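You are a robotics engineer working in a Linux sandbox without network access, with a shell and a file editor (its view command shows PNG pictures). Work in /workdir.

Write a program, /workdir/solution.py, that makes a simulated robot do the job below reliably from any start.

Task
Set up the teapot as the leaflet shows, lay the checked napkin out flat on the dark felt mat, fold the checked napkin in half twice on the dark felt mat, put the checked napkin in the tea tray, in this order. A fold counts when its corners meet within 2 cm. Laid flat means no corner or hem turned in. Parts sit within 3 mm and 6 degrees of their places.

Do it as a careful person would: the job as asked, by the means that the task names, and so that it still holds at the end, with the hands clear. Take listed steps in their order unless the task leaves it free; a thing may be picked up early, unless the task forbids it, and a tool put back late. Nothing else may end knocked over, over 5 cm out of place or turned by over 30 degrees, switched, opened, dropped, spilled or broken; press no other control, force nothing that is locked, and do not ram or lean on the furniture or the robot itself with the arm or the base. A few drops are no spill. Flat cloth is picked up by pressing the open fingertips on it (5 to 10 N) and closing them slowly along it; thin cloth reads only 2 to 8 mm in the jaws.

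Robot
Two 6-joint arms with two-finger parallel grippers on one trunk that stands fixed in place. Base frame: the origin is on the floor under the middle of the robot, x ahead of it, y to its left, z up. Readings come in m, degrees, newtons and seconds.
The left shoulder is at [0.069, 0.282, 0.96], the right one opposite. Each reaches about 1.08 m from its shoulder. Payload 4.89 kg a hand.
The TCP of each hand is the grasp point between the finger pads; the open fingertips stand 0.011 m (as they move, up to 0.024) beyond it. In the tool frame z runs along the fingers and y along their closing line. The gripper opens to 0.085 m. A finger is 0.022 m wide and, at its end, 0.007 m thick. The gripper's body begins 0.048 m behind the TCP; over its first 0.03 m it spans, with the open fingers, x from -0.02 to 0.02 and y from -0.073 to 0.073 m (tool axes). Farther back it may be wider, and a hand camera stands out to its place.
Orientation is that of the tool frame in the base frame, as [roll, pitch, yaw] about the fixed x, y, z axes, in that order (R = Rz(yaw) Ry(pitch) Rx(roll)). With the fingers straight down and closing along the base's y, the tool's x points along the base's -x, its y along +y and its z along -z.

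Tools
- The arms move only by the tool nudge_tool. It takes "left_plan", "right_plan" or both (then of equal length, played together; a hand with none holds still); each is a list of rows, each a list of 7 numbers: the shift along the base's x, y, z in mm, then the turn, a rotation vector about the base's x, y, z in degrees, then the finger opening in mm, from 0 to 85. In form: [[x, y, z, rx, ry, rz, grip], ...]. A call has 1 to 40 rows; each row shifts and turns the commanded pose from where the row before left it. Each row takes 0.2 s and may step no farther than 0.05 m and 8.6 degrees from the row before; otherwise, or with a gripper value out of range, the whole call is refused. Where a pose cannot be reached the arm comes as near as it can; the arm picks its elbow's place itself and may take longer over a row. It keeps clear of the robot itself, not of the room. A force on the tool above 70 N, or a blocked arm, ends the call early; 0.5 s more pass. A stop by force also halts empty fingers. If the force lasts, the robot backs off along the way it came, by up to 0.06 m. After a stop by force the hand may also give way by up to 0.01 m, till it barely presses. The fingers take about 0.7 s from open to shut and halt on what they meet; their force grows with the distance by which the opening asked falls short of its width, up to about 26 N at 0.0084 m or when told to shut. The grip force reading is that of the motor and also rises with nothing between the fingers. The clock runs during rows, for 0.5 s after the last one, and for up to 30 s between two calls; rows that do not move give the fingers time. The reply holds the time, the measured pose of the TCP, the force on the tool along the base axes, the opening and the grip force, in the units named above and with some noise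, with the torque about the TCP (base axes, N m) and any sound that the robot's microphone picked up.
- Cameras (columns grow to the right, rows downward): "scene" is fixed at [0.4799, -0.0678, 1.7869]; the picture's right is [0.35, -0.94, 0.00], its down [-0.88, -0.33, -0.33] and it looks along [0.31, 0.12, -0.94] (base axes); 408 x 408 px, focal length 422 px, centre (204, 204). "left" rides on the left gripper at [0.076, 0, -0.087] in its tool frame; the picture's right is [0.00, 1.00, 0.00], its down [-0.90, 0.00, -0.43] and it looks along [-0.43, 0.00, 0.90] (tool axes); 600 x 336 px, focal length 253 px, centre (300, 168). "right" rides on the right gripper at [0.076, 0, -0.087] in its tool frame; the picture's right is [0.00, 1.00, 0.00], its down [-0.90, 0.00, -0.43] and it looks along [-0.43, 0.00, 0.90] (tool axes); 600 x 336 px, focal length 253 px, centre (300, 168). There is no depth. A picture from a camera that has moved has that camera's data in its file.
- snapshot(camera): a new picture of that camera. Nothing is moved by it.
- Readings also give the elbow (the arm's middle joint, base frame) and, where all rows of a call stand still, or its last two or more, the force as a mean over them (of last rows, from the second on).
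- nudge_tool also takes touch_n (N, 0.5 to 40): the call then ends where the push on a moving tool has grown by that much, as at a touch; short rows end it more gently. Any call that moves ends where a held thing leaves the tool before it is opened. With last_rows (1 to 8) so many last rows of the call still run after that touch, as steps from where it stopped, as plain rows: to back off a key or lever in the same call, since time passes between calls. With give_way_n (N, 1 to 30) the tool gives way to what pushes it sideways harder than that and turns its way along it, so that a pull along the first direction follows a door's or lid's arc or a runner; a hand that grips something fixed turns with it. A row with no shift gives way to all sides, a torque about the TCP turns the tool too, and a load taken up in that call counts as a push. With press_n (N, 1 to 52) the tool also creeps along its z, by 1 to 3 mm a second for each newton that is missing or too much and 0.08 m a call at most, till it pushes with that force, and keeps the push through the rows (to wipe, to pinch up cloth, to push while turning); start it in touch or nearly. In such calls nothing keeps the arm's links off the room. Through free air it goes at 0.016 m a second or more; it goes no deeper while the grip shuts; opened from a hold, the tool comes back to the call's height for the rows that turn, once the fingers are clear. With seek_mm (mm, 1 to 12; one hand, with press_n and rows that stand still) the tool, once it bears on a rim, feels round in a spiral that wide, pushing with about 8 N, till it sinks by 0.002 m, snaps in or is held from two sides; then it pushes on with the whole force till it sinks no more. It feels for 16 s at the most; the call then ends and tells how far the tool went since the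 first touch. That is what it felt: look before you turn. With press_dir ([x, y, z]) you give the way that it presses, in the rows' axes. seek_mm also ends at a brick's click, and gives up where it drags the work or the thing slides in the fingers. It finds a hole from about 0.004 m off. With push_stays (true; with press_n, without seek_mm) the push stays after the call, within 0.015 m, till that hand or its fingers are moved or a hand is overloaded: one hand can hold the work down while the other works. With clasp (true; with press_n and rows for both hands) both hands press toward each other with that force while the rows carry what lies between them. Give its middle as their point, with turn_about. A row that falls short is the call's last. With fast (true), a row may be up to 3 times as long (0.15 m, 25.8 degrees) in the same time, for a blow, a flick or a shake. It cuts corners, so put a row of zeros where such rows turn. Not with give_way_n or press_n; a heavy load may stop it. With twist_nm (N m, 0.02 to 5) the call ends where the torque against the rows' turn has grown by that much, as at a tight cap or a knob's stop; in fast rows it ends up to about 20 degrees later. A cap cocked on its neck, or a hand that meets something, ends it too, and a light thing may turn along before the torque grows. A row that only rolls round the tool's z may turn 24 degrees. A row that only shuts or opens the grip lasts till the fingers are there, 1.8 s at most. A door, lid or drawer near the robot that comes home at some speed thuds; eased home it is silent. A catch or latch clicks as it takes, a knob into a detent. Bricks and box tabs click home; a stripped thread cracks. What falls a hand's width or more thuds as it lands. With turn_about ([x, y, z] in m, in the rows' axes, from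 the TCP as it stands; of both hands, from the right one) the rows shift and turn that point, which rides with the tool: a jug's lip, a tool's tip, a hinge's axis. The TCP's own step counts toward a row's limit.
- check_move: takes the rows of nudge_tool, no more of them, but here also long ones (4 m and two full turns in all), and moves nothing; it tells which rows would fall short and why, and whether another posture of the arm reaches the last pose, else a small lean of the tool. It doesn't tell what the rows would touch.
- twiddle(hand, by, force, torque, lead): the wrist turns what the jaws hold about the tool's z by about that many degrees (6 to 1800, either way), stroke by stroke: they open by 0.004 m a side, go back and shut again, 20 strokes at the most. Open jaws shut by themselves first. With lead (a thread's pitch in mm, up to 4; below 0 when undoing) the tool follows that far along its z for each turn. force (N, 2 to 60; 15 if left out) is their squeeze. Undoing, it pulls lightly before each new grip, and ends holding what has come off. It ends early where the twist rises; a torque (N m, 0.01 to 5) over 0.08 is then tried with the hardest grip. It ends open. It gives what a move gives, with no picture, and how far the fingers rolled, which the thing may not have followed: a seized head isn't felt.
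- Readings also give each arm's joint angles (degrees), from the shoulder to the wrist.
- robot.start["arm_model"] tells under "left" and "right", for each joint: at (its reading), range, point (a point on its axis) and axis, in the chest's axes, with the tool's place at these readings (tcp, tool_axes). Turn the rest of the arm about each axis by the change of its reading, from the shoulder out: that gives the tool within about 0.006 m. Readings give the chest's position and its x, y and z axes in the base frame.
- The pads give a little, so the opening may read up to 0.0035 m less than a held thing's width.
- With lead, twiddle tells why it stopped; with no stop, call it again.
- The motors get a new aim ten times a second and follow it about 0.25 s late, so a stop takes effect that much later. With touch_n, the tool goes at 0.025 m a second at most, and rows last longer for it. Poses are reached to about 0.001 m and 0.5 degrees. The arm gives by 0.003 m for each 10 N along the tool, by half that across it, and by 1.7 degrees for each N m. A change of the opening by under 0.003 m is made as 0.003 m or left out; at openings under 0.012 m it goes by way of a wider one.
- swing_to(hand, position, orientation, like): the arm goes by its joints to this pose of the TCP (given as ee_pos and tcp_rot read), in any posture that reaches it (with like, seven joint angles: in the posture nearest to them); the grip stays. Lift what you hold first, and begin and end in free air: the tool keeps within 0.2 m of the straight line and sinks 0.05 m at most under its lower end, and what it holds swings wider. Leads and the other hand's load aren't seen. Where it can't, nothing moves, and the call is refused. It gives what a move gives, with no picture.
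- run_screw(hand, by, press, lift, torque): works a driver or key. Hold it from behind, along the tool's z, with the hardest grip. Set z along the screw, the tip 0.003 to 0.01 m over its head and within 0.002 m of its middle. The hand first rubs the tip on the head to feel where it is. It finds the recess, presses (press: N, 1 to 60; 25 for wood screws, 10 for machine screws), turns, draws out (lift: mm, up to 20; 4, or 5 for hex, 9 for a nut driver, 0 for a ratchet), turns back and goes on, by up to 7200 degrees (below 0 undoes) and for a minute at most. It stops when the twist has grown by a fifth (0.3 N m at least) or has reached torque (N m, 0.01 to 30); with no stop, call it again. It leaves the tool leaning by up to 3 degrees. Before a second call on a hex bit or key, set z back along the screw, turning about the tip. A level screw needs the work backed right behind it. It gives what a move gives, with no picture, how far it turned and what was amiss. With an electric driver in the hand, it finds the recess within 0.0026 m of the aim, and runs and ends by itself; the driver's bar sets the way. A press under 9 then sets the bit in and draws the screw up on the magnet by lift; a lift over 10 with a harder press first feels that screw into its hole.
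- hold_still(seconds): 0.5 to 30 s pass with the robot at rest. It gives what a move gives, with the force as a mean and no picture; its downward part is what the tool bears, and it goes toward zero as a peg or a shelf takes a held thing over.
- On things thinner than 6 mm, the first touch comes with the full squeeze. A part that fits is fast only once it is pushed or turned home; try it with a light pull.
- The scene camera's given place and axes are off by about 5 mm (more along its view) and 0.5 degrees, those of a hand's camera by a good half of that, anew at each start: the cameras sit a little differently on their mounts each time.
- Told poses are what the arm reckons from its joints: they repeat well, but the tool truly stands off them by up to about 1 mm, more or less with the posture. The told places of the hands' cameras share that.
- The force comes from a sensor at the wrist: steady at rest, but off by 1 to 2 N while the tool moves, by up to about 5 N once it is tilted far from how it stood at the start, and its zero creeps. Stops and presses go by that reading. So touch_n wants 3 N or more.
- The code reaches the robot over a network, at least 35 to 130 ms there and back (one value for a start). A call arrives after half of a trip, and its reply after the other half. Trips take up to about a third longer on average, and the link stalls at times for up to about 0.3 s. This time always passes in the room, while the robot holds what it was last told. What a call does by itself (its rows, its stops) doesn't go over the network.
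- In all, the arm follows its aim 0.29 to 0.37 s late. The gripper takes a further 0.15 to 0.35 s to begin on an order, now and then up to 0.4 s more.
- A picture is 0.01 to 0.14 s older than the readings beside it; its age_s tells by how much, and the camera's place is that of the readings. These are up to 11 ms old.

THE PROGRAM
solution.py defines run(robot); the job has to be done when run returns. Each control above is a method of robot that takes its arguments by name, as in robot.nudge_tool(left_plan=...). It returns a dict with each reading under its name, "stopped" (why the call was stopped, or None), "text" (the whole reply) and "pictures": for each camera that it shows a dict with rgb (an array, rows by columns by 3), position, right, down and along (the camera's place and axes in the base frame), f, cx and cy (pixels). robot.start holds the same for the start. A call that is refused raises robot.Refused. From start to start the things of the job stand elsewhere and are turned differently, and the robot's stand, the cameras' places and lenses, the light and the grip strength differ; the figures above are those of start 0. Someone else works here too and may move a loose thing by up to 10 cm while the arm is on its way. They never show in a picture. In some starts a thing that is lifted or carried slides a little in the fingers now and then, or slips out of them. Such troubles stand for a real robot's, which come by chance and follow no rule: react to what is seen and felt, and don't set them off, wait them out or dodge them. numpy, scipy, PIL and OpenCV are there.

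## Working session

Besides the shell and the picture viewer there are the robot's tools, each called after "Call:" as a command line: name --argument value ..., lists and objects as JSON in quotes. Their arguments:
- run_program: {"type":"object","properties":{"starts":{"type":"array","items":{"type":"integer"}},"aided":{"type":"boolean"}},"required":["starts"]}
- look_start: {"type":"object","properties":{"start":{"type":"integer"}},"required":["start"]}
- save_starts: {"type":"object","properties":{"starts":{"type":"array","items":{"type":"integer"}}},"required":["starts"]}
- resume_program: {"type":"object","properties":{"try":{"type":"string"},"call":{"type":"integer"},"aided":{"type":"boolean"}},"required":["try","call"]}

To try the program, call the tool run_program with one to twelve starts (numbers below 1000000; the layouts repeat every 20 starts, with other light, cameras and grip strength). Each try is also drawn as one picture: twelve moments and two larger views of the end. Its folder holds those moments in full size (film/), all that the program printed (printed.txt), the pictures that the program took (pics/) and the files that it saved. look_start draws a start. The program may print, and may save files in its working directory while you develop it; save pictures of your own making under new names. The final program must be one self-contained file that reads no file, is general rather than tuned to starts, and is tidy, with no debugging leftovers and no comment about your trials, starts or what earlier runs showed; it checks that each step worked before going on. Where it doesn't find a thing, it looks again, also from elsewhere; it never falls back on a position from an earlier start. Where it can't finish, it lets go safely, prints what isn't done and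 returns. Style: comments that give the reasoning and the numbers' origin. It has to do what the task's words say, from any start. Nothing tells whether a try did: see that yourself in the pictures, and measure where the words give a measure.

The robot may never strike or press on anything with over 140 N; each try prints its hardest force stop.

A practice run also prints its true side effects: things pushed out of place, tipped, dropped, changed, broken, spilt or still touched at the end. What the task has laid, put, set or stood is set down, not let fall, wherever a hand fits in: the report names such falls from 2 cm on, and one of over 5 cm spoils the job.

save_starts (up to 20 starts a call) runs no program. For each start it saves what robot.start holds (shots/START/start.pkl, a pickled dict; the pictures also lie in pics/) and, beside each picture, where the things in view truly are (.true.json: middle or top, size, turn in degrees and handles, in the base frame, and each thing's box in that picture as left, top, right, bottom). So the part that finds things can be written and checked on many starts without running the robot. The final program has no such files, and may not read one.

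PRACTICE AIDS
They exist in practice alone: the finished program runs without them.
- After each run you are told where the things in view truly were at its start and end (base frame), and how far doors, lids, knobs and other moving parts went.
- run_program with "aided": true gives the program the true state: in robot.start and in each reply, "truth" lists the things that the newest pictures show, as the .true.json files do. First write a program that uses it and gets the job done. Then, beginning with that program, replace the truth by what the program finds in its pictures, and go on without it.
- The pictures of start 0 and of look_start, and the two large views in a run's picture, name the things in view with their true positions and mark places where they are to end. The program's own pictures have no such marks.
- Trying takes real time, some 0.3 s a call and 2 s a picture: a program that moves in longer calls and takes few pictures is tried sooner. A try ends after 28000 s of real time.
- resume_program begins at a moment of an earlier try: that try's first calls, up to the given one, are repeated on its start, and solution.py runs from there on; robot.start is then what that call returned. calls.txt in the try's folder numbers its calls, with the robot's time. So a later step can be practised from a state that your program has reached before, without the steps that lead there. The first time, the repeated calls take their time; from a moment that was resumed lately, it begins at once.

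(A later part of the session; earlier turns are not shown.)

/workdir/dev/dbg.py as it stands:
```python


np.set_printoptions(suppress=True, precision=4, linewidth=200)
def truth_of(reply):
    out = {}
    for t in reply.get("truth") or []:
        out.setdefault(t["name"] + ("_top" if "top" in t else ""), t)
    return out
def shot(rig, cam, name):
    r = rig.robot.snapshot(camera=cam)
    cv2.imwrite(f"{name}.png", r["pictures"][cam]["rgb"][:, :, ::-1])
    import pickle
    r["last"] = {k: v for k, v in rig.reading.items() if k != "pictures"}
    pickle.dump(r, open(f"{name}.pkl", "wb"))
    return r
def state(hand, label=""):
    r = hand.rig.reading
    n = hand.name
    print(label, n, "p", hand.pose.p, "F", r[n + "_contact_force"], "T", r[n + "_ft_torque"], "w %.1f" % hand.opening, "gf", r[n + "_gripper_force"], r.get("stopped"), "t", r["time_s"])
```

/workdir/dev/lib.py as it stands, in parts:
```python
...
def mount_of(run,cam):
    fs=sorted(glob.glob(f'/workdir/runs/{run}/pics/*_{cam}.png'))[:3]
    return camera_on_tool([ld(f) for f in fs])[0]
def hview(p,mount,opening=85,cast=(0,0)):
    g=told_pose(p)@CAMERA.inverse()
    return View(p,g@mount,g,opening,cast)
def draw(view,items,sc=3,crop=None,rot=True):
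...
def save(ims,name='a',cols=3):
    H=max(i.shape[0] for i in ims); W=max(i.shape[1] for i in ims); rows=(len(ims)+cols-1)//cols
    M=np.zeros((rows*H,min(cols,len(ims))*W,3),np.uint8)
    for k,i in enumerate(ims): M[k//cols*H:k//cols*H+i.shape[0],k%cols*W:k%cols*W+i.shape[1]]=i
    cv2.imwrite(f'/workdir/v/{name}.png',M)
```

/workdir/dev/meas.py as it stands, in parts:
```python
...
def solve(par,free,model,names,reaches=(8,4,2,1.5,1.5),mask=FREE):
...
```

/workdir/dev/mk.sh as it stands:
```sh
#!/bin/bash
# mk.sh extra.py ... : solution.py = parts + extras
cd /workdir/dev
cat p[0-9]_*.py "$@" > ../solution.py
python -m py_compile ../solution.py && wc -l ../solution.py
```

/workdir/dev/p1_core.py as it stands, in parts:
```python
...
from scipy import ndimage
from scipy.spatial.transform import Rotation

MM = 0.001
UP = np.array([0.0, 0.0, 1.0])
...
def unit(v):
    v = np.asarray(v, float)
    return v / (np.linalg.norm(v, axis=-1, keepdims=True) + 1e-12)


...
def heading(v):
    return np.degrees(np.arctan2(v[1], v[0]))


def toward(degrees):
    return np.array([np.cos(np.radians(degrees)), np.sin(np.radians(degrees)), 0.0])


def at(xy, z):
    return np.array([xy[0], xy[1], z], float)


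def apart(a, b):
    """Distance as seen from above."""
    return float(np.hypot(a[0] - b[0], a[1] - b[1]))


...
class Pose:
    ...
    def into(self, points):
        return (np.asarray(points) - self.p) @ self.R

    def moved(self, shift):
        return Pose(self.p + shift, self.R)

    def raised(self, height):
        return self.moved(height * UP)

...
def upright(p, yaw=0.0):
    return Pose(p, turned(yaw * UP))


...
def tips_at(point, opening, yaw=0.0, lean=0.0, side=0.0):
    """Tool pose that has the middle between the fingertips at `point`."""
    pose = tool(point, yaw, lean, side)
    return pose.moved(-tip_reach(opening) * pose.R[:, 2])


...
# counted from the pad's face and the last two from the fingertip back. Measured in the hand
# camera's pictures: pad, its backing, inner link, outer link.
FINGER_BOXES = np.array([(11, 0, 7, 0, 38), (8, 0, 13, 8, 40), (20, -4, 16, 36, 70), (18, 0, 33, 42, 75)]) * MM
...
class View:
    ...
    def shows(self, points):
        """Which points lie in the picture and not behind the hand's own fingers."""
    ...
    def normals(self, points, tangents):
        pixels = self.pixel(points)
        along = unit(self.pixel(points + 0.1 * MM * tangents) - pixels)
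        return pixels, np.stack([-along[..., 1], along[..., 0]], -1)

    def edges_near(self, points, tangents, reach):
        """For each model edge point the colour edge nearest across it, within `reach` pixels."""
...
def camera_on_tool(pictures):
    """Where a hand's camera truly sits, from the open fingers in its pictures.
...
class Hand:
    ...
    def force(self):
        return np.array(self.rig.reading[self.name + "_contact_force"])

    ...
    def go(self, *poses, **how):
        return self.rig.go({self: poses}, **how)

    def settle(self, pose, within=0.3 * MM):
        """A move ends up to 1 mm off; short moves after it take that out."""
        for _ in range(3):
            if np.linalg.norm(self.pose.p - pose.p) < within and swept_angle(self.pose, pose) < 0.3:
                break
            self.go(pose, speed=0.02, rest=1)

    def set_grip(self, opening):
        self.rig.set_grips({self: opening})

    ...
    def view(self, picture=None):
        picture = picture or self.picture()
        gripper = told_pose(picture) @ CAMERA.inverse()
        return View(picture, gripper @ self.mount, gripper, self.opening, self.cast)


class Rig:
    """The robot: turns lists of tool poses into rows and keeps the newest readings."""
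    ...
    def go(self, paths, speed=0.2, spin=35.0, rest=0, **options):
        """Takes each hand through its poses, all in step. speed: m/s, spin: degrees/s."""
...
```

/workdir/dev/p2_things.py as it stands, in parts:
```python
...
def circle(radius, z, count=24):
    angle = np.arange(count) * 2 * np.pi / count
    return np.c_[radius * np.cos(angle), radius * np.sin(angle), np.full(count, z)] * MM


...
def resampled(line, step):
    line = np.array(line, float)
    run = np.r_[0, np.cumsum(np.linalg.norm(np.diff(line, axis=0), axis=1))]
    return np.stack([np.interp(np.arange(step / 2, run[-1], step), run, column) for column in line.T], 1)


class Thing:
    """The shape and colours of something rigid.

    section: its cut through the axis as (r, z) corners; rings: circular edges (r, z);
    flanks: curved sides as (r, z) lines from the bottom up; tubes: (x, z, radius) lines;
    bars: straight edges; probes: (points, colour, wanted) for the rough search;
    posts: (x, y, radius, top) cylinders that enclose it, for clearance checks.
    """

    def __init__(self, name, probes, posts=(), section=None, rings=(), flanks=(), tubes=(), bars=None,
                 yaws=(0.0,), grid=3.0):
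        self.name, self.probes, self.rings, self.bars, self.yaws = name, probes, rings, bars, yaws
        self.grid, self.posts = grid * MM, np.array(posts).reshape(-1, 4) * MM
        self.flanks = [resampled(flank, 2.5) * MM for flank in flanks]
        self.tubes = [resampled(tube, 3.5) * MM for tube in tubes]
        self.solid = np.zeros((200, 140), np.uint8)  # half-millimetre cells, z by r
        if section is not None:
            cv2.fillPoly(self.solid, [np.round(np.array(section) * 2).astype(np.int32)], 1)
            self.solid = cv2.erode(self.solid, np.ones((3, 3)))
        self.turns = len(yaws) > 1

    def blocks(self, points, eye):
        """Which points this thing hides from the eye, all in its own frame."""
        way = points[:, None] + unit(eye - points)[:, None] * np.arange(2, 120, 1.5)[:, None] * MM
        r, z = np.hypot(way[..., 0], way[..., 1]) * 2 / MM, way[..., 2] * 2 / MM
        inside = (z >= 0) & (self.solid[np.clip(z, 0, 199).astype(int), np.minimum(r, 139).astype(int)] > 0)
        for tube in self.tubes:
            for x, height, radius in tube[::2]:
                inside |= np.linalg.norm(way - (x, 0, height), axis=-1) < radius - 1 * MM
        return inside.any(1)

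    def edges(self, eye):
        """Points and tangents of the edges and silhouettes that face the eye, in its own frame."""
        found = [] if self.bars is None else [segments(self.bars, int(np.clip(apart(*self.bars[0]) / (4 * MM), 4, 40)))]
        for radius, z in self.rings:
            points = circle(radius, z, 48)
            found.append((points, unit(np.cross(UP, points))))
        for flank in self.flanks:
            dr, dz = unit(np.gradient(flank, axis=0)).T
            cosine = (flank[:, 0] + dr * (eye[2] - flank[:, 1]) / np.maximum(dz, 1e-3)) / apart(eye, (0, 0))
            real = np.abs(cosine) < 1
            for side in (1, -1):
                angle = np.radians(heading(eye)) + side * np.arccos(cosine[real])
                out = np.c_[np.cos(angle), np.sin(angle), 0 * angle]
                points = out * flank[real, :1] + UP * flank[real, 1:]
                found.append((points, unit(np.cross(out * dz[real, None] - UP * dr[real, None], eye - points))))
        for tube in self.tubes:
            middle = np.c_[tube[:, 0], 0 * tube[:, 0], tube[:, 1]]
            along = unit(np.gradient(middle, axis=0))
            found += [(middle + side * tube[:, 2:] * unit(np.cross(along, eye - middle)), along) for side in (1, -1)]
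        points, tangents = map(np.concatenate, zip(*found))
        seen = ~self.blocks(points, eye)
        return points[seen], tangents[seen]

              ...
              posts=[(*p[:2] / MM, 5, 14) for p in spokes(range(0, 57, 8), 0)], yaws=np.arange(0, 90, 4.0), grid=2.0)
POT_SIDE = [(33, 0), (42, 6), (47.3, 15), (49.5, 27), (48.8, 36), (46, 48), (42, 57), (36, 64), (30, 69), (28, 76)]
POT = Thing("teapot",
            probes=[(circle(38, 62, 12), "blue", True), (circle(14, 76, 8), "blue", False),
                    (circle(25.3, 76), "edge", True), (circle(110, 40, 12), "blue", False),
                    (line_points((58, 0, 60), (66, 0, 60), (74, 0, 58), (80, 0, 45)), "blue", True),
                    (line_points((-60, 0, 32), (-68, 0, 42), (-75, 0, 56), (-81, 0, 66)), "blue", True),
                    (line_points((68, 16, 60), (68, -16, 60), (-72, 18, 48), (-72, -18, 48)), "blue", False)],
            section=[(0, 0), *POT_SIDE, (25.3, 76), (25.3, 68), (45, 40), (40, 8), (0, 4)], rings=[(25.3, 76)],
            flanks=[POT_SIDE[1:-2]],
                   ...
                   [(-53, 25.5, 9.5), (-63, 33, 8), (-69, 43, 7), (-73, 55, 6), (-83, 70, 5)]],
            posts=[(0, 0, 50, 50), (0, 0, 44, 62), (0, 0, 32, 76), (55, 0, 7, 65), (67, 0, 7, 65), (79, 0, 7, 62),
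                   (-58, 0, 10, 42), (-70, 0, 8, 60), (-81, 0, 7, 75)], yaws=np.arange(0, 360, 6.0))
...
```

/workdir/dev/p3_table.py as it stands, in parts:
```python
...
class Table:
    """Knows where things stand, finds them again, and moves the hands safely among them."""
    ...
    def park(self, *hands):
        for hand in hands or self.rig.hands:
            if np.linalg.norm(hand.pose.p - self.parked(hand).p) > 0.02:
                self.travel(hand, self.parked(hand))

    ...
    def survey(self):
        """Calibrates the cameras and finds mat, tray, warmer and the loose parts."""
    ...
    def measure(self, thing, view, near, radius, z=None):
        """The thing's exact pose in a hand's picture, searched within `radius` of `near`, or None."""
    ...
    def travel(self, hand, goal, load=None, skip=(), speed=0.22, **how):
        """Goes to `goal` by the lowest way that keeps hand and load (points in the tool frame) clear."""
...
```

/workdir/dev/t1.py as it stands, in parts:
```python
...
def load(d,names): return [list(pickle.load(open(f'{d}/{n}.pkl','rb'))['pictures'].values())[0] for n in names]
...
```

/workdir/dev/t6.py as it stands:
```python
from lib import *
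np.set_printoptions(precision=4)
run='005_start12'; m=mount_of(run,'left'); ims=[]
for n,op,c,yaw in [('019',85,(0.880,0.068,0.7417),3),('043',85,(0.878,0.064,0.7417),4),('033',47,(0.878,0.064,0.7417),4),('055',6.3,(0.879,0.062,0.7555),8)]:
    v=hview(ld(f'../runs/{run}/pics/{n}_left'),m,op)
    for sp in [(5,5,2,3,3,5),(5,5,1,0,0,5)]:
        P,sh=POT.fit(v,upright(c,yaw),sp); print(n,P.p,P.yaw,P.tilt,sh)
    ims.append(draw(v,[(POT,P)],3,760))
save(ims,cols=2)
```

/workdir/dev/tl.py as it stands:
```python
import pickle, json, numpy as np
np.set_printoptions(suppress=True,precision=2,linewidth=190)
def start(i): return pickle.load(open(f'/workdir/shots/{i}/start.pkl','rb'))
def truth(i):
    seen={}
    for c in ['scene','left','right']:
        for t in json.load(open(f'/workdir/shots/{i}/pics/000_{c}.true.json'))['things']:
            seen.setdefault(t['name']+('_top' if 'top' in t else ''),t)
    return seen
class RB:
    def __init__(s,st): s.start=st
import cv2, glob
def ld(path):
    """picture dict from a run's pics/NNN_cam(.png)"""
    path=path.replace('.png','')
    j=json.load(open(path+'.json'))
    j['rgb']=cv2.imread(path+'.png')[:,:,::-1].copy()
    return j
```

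View /workdir/v/a.png

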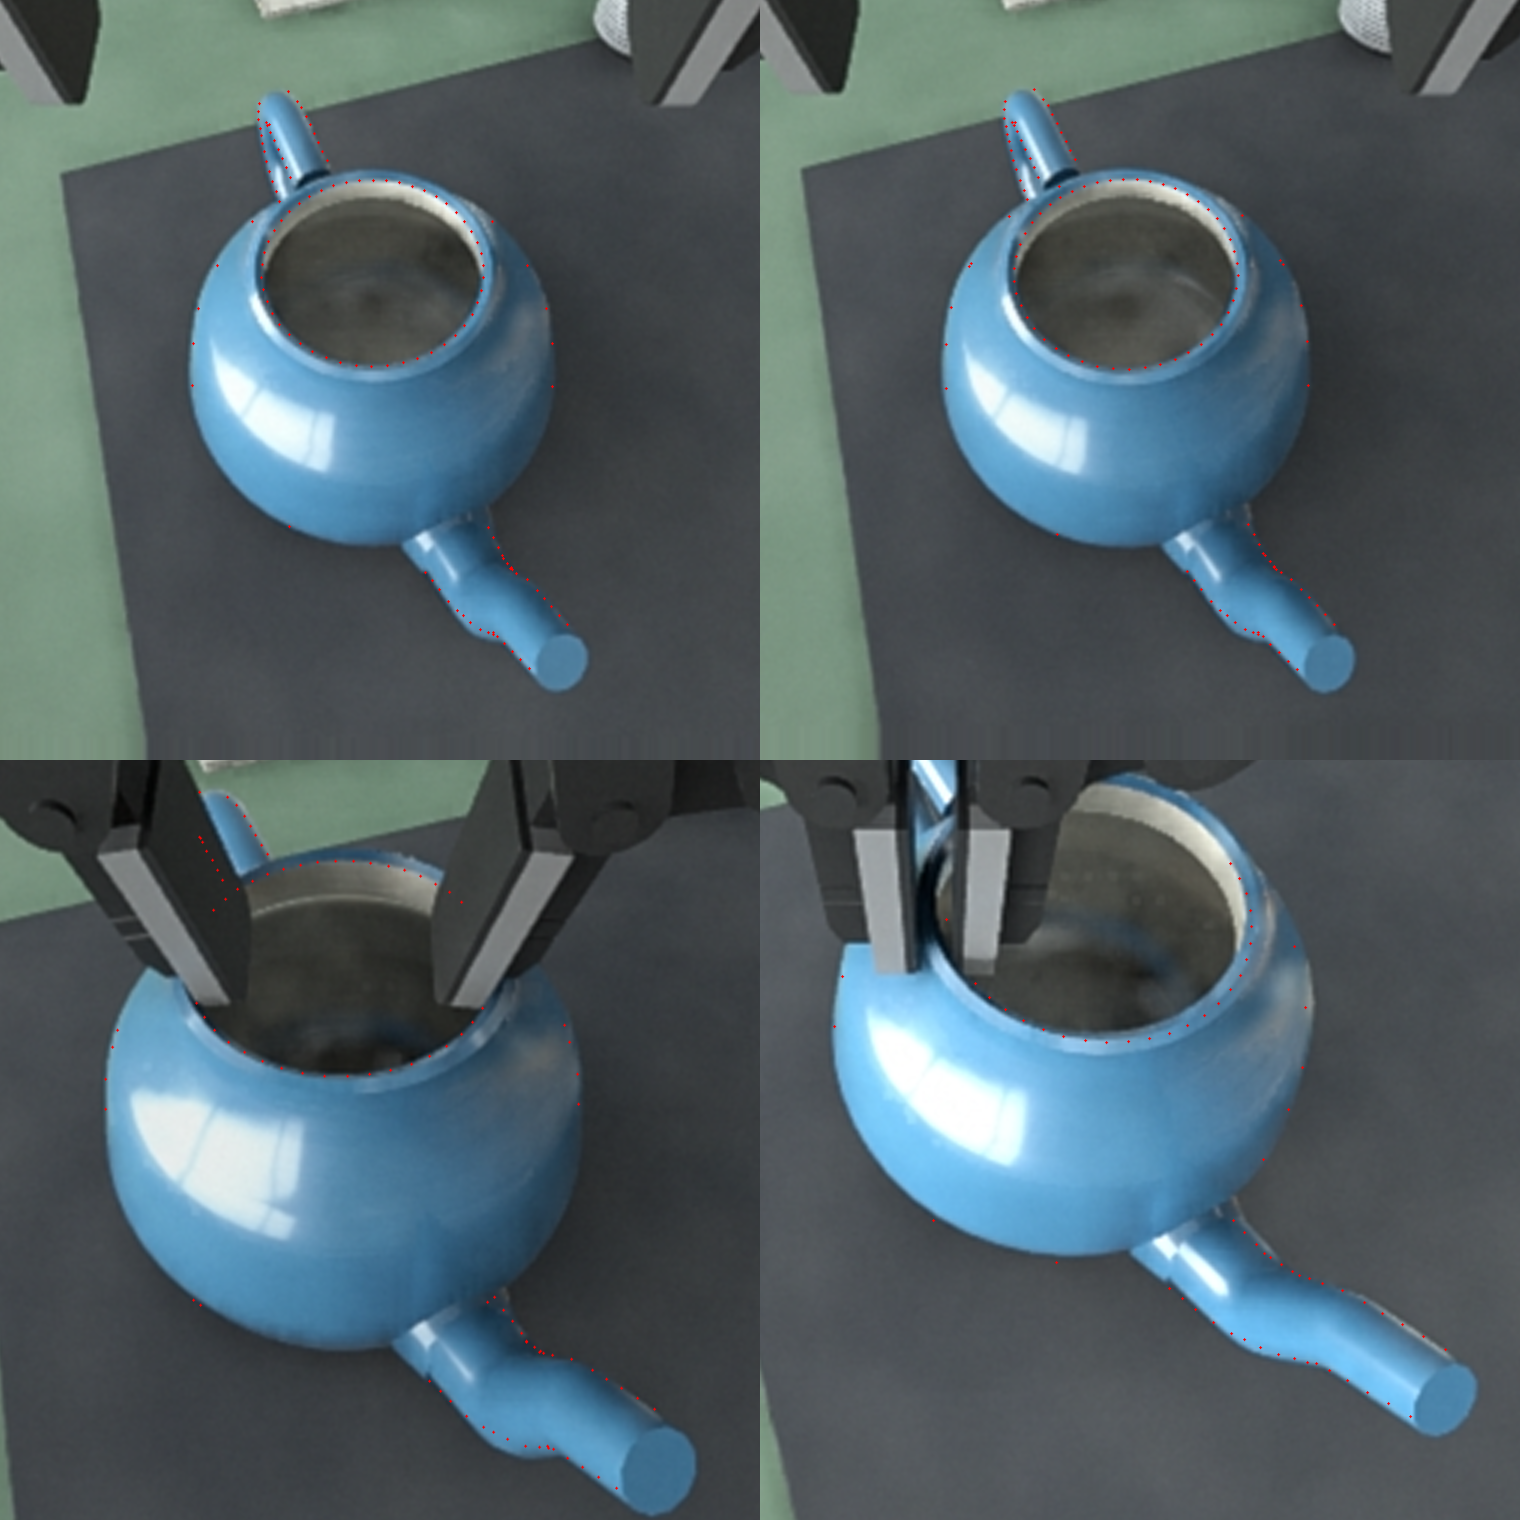

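```bash
cd /workdir/dev; python - <<'E'
s=open('p2_things.py').read()
old=s[s.index("        for flank in self.flanks:\n            dr, dz"):s.index("        for tube in self.tubes:\n            middle")]
new='''        for flank in self.flanks:
            dr, dz = unit(np.gradient(flank, axis=0)).T
            cosine = (flank[:, 0] + dr * (eye[2] - flank[:, 1]) / np.maximum(dz, 1e-3)) / apart(eye, (0, 0))
            real = np.abs(cosine) < 1
            for side in (1, -1) if real.any() else ():
                angle = np.radians(heading(eye)) + side * np.arccos(cosine[real])
                out = np.c_[np.cos(angle), np.sin(angle), 0 * angle]
                points = out * flank[real, :1] + UP * flank[real, 1:]
                tangents = unit(np.cross(out * dz[real, None] - UP * dr[real, None], eye - points))
                run = np.r_[0, np.cumsum(np.linalg.norm(np.diff(points, axis=0), axis=1))]
                spaced = np.unique(run // (3 * MM), return_index=True)[1]
                found.append((points[spaced], tangents[spaced]))
'''
s=s.replace(old,new)
s=s.replace("self.flanks = [resampled(flank, 2.5) * MM for flank in flanks]",
 "self.flanks = [curve(flank) * MM for flank in flanks]")
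s=s.replace('''class Thing:''','''def curve(corners):
    """A smooth (r, z) line through the corners, in steps of 0.05 mm."""
    r, z = np.array(corners, float).T
    heights = np.arange(z[0], z[-1], 0.05)
    return np.c_[CubicSpline(z, r)(heights), heights]


class Thing:''')
open('p2_things.py','w').write(s)
s=open('p1_core.py').read()
s=s.replace("from scipy.spatial","from scipy.interpolate import CubicSpline\nfrom scipy.spatial")
open('p1_core.py','w').write(s)
E
cat > t7.py <<'E'
from lib import *
np.set_printoptions(precision=4)
m5=mount_of('005_start12','left')
ps=[pickle.load(open(f'../runs/004_start0/p{i}.pkl','rb'))['pictures']['left'] for i in range(5)]
m4=camera_on_tool(ps)[0]
sets=[([hview(p,m4) for p in ps],upright((0.952,0.131,0.743),-160)),
      ([hview(ld('../runs/005_start12/pics/019_left'),m5),hview(ld('../runs/005_start12/pics/007_left'),m5)],upright((0.8805,0.0685,0.742),3)),
      ([hview(ld('../runs/005_start12/pics/043_left'),m5)],upright((0.8795,0.0645,0.742),4.4))]
Z=np.array([6,15,27,38,48,57,64.]); r0=np.array([42,47.3,49.5,48.5,46,42,36.])
H0=np.array([(46, 58, 5.7), (68, 59.5, 5.7), (76, 56.5, 5.7), (80, 49, 5.7), (80, 35, 5.7), (77, 27, 5.7),(70, 23.5, 5.7), (52, 21, 5.7)])
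S0=np.array([(-53, 25.5, 9.5), (-63, 33, 8), (-69, 43, 7), (-73, 55, 6), (-83, 70, 5)])
def make(x):
    r=r0+x[:7]; side=list(zip(r,Z)); H=H0.copy(); H[:,:2]+=x[9:25].reshape(8,2); H[:,2]+=x[25]; S=S0+x[26:41].reshape(5,3)
    return Thing('p',[],section=[(0,0),(33,0),*side,(30,69),(28,76),(25.3,76),(25.3,68),(45,40),(40,8),(0,4)],rings=[(25.3+x[7],76+x[8])],flanks=[side],tubes=[H,S]),side,H,S
def pose(k,x):
    P=sets[k][1]; d=x[41+4*k:45+4*k]; return upright(P.p+d[:3]*MM*(1,1,.3),P.yaw+d[3])
from scipy.spatial import cKDTree
x=np.zeros(41+12)
for it,reach in enumerate([3,2.5,2,2,1.5,1.5]):
    th=make(x)[0]; obs=[]
    for k,(vs,_) in enumerate(sets):
        P=pose(k,x)
        for v in vs:
            pts,t=th.edges(P.into(v.camera.p)); s=v.shows(P.out(pts)); pts,t=pts[s],t[s]
            e,n,f=v.edges_near(P.out(pts),t@P.R.T,reach); obs.append((k,v,e[f],n[f],pts[f]))
    def res(x):
        th=make(x)[0]; th.blocks=lambda p,e:np.zeros(len(p),bool); out=[]
        for k,v,e,n,p0 in obs:
            P=pose(k,x); pts,t=th.edges(P.into(v.camera.p)); j=cKDTree(pts).query(p0)[1]
            px,nn=v.normals(P.out(pts[j]),t[j]@P.R.T); out.append(((px-e)*nn).sum(1)*np.sign((nn*n).sum(1)))
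        return np.concatenate(out)
    g=res(x); J=np.stack([(res(x+.2*e)-res(x-.2*e))/.4 for e in np.eye(len(x))],1); st=np.zeros(len(x))
    for _ in range(6):
        w=1/(1+((g+J@st)/.5)**2)/.5**2; st=-np.linalg.solve(J.T@(J*w[:,None])+np.eye(len(x))/1.5**2,J.T@(w*g)+x/1.5**2)
    x=x+st; print(it,len(g),np.median(abs(g)),np.mean(abs(g)<1))
th,side,H,S=make(x); print(np.round(side,1).tolist(),25.3+x[7],76+x[8],np.round(H,1).tolist(),np.round(S,1).tolist(),x[41:].reshape(3,4),sep='\n')
save([draw(v,[(th,pose(k,x))],3,620) for k,(vs,_) in enumerate(sets) for v in vs][:6])
E
python t7.py
```

```text
0 1529 0.738402351724265 0.6206671026814912
1 1471 0.3538135438949551 0.849762066621346
2 1503 0.2859824299762242 0.8709248170326015
3 1521 0.27869287132721016 0.863905325443787
4 1476 0.26344801484940505 0.9037940379403794
5 1468 0.2638097703371145 0.912125340599455
[[42.1, 6.0], [46.0, 15.0], [49.0, 27.0], [48.7, 38.0], [46.1, 48.0], [42.5, 57.0], [33.2, 64.0]]
25.016129519113292
76.39541835081491
[[45.1, 58.6, 5.6], [67.3, 60.6, 5.6], [75.5, 56.2, 5.6], [78.6, 49.8, 5.6], [79.2, 35.6, 5.6], [75.0, 27.1, 5.6], [69.7, 24.3, 5.6], [52.0, 21.2, 5.6]]
[[-52.6, 26.8, 9.2], [-65.3, 34.2, 7.8], [-69.6, 41.2, 7.2], [-73.4, 56.8, 5.8], [-83.3, 69.7, 4.9]]
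[[-1.1554 -0.7538 -4.1769 -0.2153]
 [ 0.3813  0.745   1.939  -0.1823]
 [-0.2657  0.531   1.9291  0.0397]]
```

View /workdir/v/a.png

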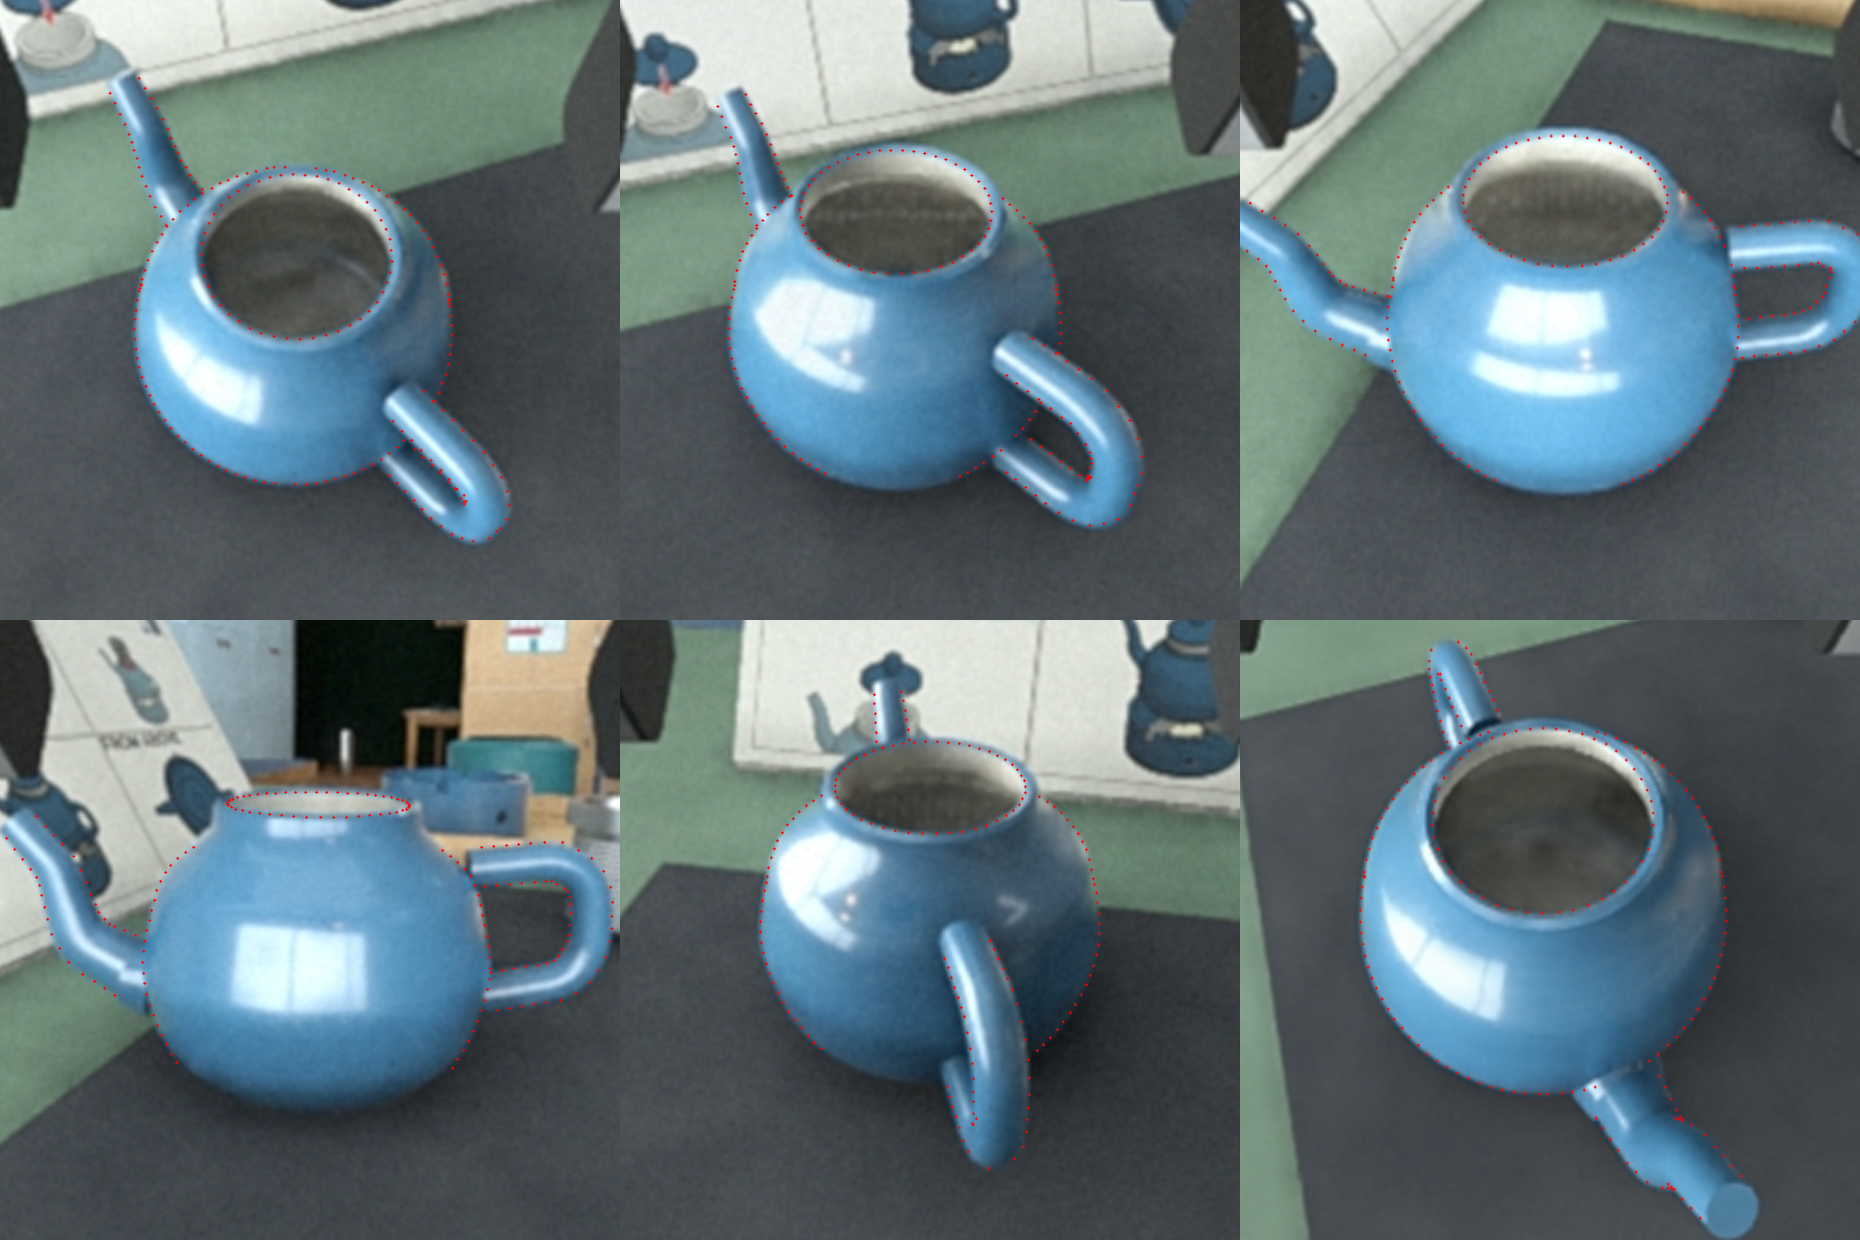

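```bash
cd /workdir/dev; sed -i 's/^Z=np.array.*/Z=np.array([2,8,16,27,38,50,62.]); r0=np.array([34.5,41.5,46.3,49.1,48.6,45.2,37.2])/; s/^H0=.*/H0=np.array([[45.1, 58.6, 5.6], [67.3, 60.6, 5.6], [75.5, 56.2, 5.6], [78.6, 49.8, 5.6], [79.2, 35.6, 5.6], [75.0, 27.1, 5.6], [69.7, 24.3, 5.6], [52.0, 21.2, 5.6]])/; s/^S0=.*/S0=np.array([[-52.6, 26.8, 9.2], [-65.3, 34.2, 7.8], [-69.6, 41.2, 7.2], [-73.4, 56.8, 5.8], [-83.3, 69.7, 4.9]])/' t7.py; python t7.py
```

```text
0 1522 0.8546284437004308 0.5722733245729303
1 1463 0.3519845753848776 0.8537252221462748
2 1499 0.2886935472422323 0.8652434956637759
3 1541 0.2819946855260007 0.8708630759247242
4 1452 0.26498460769263177 0.8973829201101928
5 1491 0.2687911391217447 0.9195171026156942
[[31.3, 2.0], [42.7, 8.0], [46.4, 16.0], [49.3, 27.0], [48.3, 38.0], [45.5, 50.0], [37.3, 62.0]]
25.02944481435357
75.61224773975896
[[44.3, 57.7, 5.6], [66.8, 59.9, 5.6], [74.7, 56.2, 5.6], [78.4, 50.2, 5.6], [79.4, 35.5, 5.6], [74.8, 26.1, 5.6], [69.8, 23.6, 5.6], [52.1, 20.5, 5.6]]
[[-53.4, 26.4, 9.1], [-66.2, 34.2, 7.8], [-69.5, 40.0, 7.2], [-73.7, 56.7, 5.8], [-83.8, 69.3, 4.9]]
[[-1.1521 -0.763  -1.6972 -0.2308]
 [ 0.5135  0.7106  4.1581 -0.2478]
 [-0.1002  0.5023  3.631  -0.0011]]
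```

```bash
cd /workdir/dev; python - <<'E'
s=open('p2_things.py').read()
old=s[s.index("POT_SIDE ="):s.index("POT = Thing")]
s=s.replace(old,"POT_SIDE = [(31.5, 2.4), (42.5, 8.4), (46.5, 16.4), (49.3, 27.4), (48.4, 38.4), (45.4, 50.4), (37.3, 62.4)]\n")
old=s[s.index("            section=[(0, 0), *POT_SIDE"):s.index("            posts=[(0, 0, 50, 50)")]
s=s.replace(old,'''            section=[(0, 0), *POT_SIDE, (30, 69), (28, 76), (25, 76), (25, 68), (45, 40), (40, 8), (0, 4)],
            rings=[(25, 76)], flanks=[POT_SIDE],
            tubes=[[(46, 58.2, 5.6), (66.8, 60.3, 5.6), (74.7, 56.6, 5.6), (78.4, 50.6, 5.6), (79.4, 35.9, 5.6),
                    (74.8, 26.5, 5.6), (69.8, 24, 5.6), (52, 20.9, 5.6)],
                   [(-53.4, 26.8, 9.1), (-66.2, 34.6, 7.8), (-69.5, 40.4, 7.2), (-73.7, 57.1, 5.8), (-83.8, 69.7, 4.9)]],
''')
s=s.replace('(circle(25.3, 76), "edge", True)','(circle(25, 76), "edge", True)')
open('p2_things.py','w').write(s)
E
sed -i 's/P,sh=POT.fit(v,upright(c,yaw),sp)/P,sh=POT.fit(v,upright(np.array(c)+[.002,-.002,0],yaw+2),sp,reaches=(8,5,3,2,1.5))/' t6.py; python t6.py
cat > e4.py <<'E'
def run(robot):
    rig = Rig(robot); table = Table(rig); table.survey()
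    hand = rig.left
    # where do the tips touch?
    for h in rig.hands:
      for op in (85, 45, 0):
        h.set_grip(op)
        g = tips_at(at((0.78, -0.04), table.level[h]), op, 0, 0)
        table.travel(h, g.raised(0.03)); h.go(g.raised(0.005), rest=2); f0 = h.force[2]
        h.go(g.raised(-0.006), speed=0.004, touch_n=4)
        robot_reply = robot.hold_still(seconds=0.5); rig.reading = robot_reply
        print(h.name, op, "above felt %.2f" % ((h.pose.p[2] - g.p[2]) * 1000), "force", h.force[2] - f0)
        h.go(g.raised(0.03))
      h.set_grip(85); table.park(h)
    pot = table.place[POT]
    table.travel(hand, tips_at(pot.p + 0.14 * UP, 85, -20, 10), rest=1)
    def show(label):
        r = shot(rig, "scene", label + "_s"); t = truth_of(r).get("teapot")
        print(label, t and (t["centre"], t["yaw"], t["tilt"], t["foot_top_z"]))
    for z, lean in ((0.070, 0), (0.068, 0), (0.070, 15), (0.070, 25)):
        pot = table.measure(POT, hand.view(), pot.p, 0.03)
        hand.set_grip(22)
        g = tips_at(pot.p + 0.0263 * toward(70) + z * UP, 5, -20, lean)
        hand.go(g.raised(0.03)); hand.settle(g.raised(0.03)); hand.go(g, speed=0.02, touch_n=4)
        hand.set_grip(0); state(hand, f"shut {z} {lean}")
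        show("a")
        hand.go(g.raised(0.012), speed=0.03, rest=3); state(hand, "lifted")
        show("b")
        up = g.raised(0.012)
        for _ in range(3):
            hand.go(up.moved((-0.08, 0, 0)), up, speed=0.15)
        rig.reading = robot.hold_still(seconds=10); state(hand, "after")
        show("c")
        hand.go(g, speed=0.01, touch_n=6)
        hand.set_grip(22); hand.go(g.raised(0.04)); hand.set_grip(85)
        hand.go(tips_at(pot.p + 0.14 * UP, 85, -20, 10), rest=1)
E
./mk.sh dbg.py e4.py
```

```text
019 [0.8813 0.0691 0.7429] 2.832311189122838 0.5028463648842156 0.8736263736263736
019 [0.881  0.0691 0.7426] 2.7137451393450918 0.0 0.8870967741935484
043 [0.8797 0.065  0.743 ] 4.493997636550794 0.4568549419729773 0.8797814207650273
043 [0.8794 0.065  0.7427] 4.38981460182205 1.2074182697257333e-06 0.918918918918919
033 [0.8791 0.0648 0.743 ] 4.786522959346314 0.8957564522818849 0.831081081081081
033 [0.8793 0.0653 0.7427] 4.666657742148466 8.537736462515939e-07 0.7931034482758621
055 [0.8798 0.061  0.758 ] 8.00779165531137 3.0213386790992267 0.8686868686868687
055 [0.8804 0.0626 0.7562] 7.995222020604163 0.0 0.63
903 ../solution.py
```

Call:
run_program --starts '[32]' --aided true

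```text
start 32: the program ran to its end; ended at 242 s after 138 calls; force stops 0; side effects: none; picture: runs/006_start32/film.png
truly, at the start (base frame, m): tealight glass middle [0.742, -0.153, 0.749], turned 172.0 degrees; tealight middle [0.859, -0.149, 0.751], turned -97.0 degrees; warmer cross middle [0.683, 0.106, 0.75], turned 59.0 degrees; teapot middle [0.88, 0.068, 0.781], turned 3.0 degrees; tea infuser middle [1.001, -0.102, 0.773], turned 61.0 degrees; teapot lid middle [0.621, -0.093, 0.756], turned 93.0 degrees; checked napkin middle [0.809, 0.329, 0.76], its own corners [[0.788, 0.431, 0.741], [0.756, 0.305, 0.743], [0.813, 0.231, 0.741], [0.85, 0.375, 0.741]], 27% lying open; dark felt mat top [0.828, -0.03, 0.743], turned 180.0 degrees; tea tray top [0.843, -0.36, 0.746], turned 180.0 degrees
truly, at the end (base frame, m): tealight glass middle [0.742, -0.153, 0.749], turned 172.0 degrees; tealight middle [0.859, -0.149, 0.751], turned -97.0 degrees; warmer cross middle [0.683, 0.106, 0.75], turned 59.0 degrees; teapot middle [0.869, 0.066, 0.781], turned -5.0 degrees; tea infuser middle [1.001, -0.102, 0.773], turned 61.0 degrees; teapot lid middle [0.621, -0.093, 0.756], turned 93.0 degrees; checked napkin middle [0.809, 0.329, 0.76], its own corners [[0.788, 0.431, 0.741], [0.756, 0.305, 0.743], [0.813, 0.231, 0.741], [0.85, 0.375, 0.741]], 27% lying open; dark felt mat top [0.828, -0.03, 0.743], turned 180.0 degrees; tea tray top [0.843, -0.36, 0.746], turned 180.0 degrees; tea set leaflet middle [1.169, -0.156, 0.873], turned -89.0 degrees; tea tray middle [0.843, -0.36, 0.752], turned -90.0 degrees
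.3
right 45 above felt 0.53 force 0.9000000000000001
right 0 above felt 0.50 force 0.4
measure teapot (array([0.8825, 0.0681, 0.7411]), np.float64(0.052180578916401085), np.float64(0.9971780780389263)) 0.7393617021276596
shut 0.07 0 left p [0.8912 0.0932 0.8353] F [-0.2, -0.8, 1.6] T [0.13, -0.06, 0.04] w 6.7 gf 28.7 None t 108.8
a ([0.881, 0.068, 0.781], 5.0, 0, [0.743, 0.819])
lifted left p [0.8918 0.0927 0.8468] F [-0.3, -0.6, -2.4] T [0.12, -0.06, 0.0] w 6.7 gf 29.0 None t 110.6
b ([0.882, 0.068, 0.793], 5.0, 0, [0.755, 0.831])
after left p [0.8918 0.0929 0.847 ] F [-0.6, 0.1, -2.1] T [0.02, -0.09, -0.01] w 6.5 gf 28.5 None t 127.0
c ([0.882, 0.068, 0.793], 5.0, 0, [0.754, 0.831])
measure teapot (array([0.8846, 0.068 , 0.7404]), np.float64(5.1197647141898175), np.float64(0.3817130205102768)) 0.8835978835978836
shut 0.068 0 left p [0.8932 0.0935 0.8324] F [-0.7, 1.5, 3.0] T [0.23, -0.28, -0.01] w 6.7 gf 28.3 None t 144.8
a ([0.883, 0.067, 0.782], 7.0, 2, [0.741, 0.823])
lifted left p [0.8935 0.0925 0.8437] F [-0.4, -0.7, -2.5] T [0.13, -0.06, -0.02] w 6.5 gf 29.3 None t 146.7
b ([0.883, 0.064, 0.795], 7.0, 5, [0.75, 0.84])
after left p [0.8937 0.093  0.8443] F [-0.6, -0.3, -2.2] T [0.11, -0.1, 0.0] w 6.5 gf 28.9 None t 163.0
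c ([0.883, 0.065, 0.795], 7.0, 5, [0.751, 0.84])
measure teapot (array([0.8849, 0.0627, 0.7404]), np.float64(6.887601707338552), np.float64(0.3124482350045327)) 0.9144385026737968
shut 0.07 15 left p [0.8884 0.0893 0.8345] F [0.2, -0.5, 1.6] T [0.05, 0.05, 0.02] w 6.7 gf 28.6 None t 180.5
a ([0.883, 0.062, 0.781], 9.0, 0, [0.743, 0.819])
lifted left p [0.8881 0.0899 0.8457] F [-0.2, -0.7, -2.4] T [0.17, -0.03, 0.0] w 6.7 gf 28.8 None t 182.2
b ([0.882, 0.063, 0.792], 9.0, 1, [0.753, 0.831])
after left p [0.8879 0.0889 0.8454] F [-0.5, -0.8, -1.7] T [0.18, -0.03, 0.03] w 6.7 gf 28.6 None t 198.4
c ([0.882, 0.062, 0.792], 9.0, 0, [0.753, 0.83])
measure teapot (array([0.8851, 0.0624, 0.7409]), np.float64(8.212082050850634), np.float64(1.1219017239899307)) 0.8210526315789474
shut 0.07 25 left p [0.8841 0.0908 0.8339] F [0.3, 0.5, 2.5] T [0.03, 0.02, -0.02] w 5.5 gf 27.9 None t 216.1
a ([0.88, 0.063, 0.781], 5.0, 0, [0.743, 0.82])
lifted left p [0.8851 0.0903 0.8436] F [-0.1, 0.1, -2.3] T [0.08, -0.03, -0.01] w 5.5 gf 27.2 None t 217.8
b ([0.88, 0.063, 0.791], 5.0, 0, [0.752, 0.829])
after left p [0.8845 0.0902 0.8445] F [-0.5, -0.1, -1.1] T [0.11, -0.02, 0.0] w 3.6 gf 25.4 None t 233.9
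c ([0.873, 0.065, 0.791], -4.0, 6, [0.742, 0.839])
```

```bash
cd /workdir/runs/006_start32; head -9 printed.txt
```

```text
cal left 0.9444444444444444 [ 0.0039 -0.0031 -0.0069] [array([ 0.8282, -0.03  ,  0.739 ]), array([ 0.8282, -0.0309,  0.7395])] (-0.06649120897054672, 0.060799334198236465)
cal right 0.9444444444444444 [0.0004 0.0017 0.0013] [array([ 0.8286, -0.0314,  0.7422]), array([ 0.829 , -0.0313,  0.7423])] (-0.047885384410619736, 0.050412002950906754)
left 85 above felt 0.92 force 0.0
left 45 above felt 0.68 force 0.9
left 0 above felt 0.76 force 1.5
right 85 above felt 0.66 force 0.3
right 45 above felt 0.53 force 0.9000000000000001
right 0 above felt 0.50 force 0.4
measure teapot (array([0.8825, 0.0681, 0.7411]), np.float64(0.052180578916401085), np.float64(0.9971780780389263)) 0.7393617021276596
```

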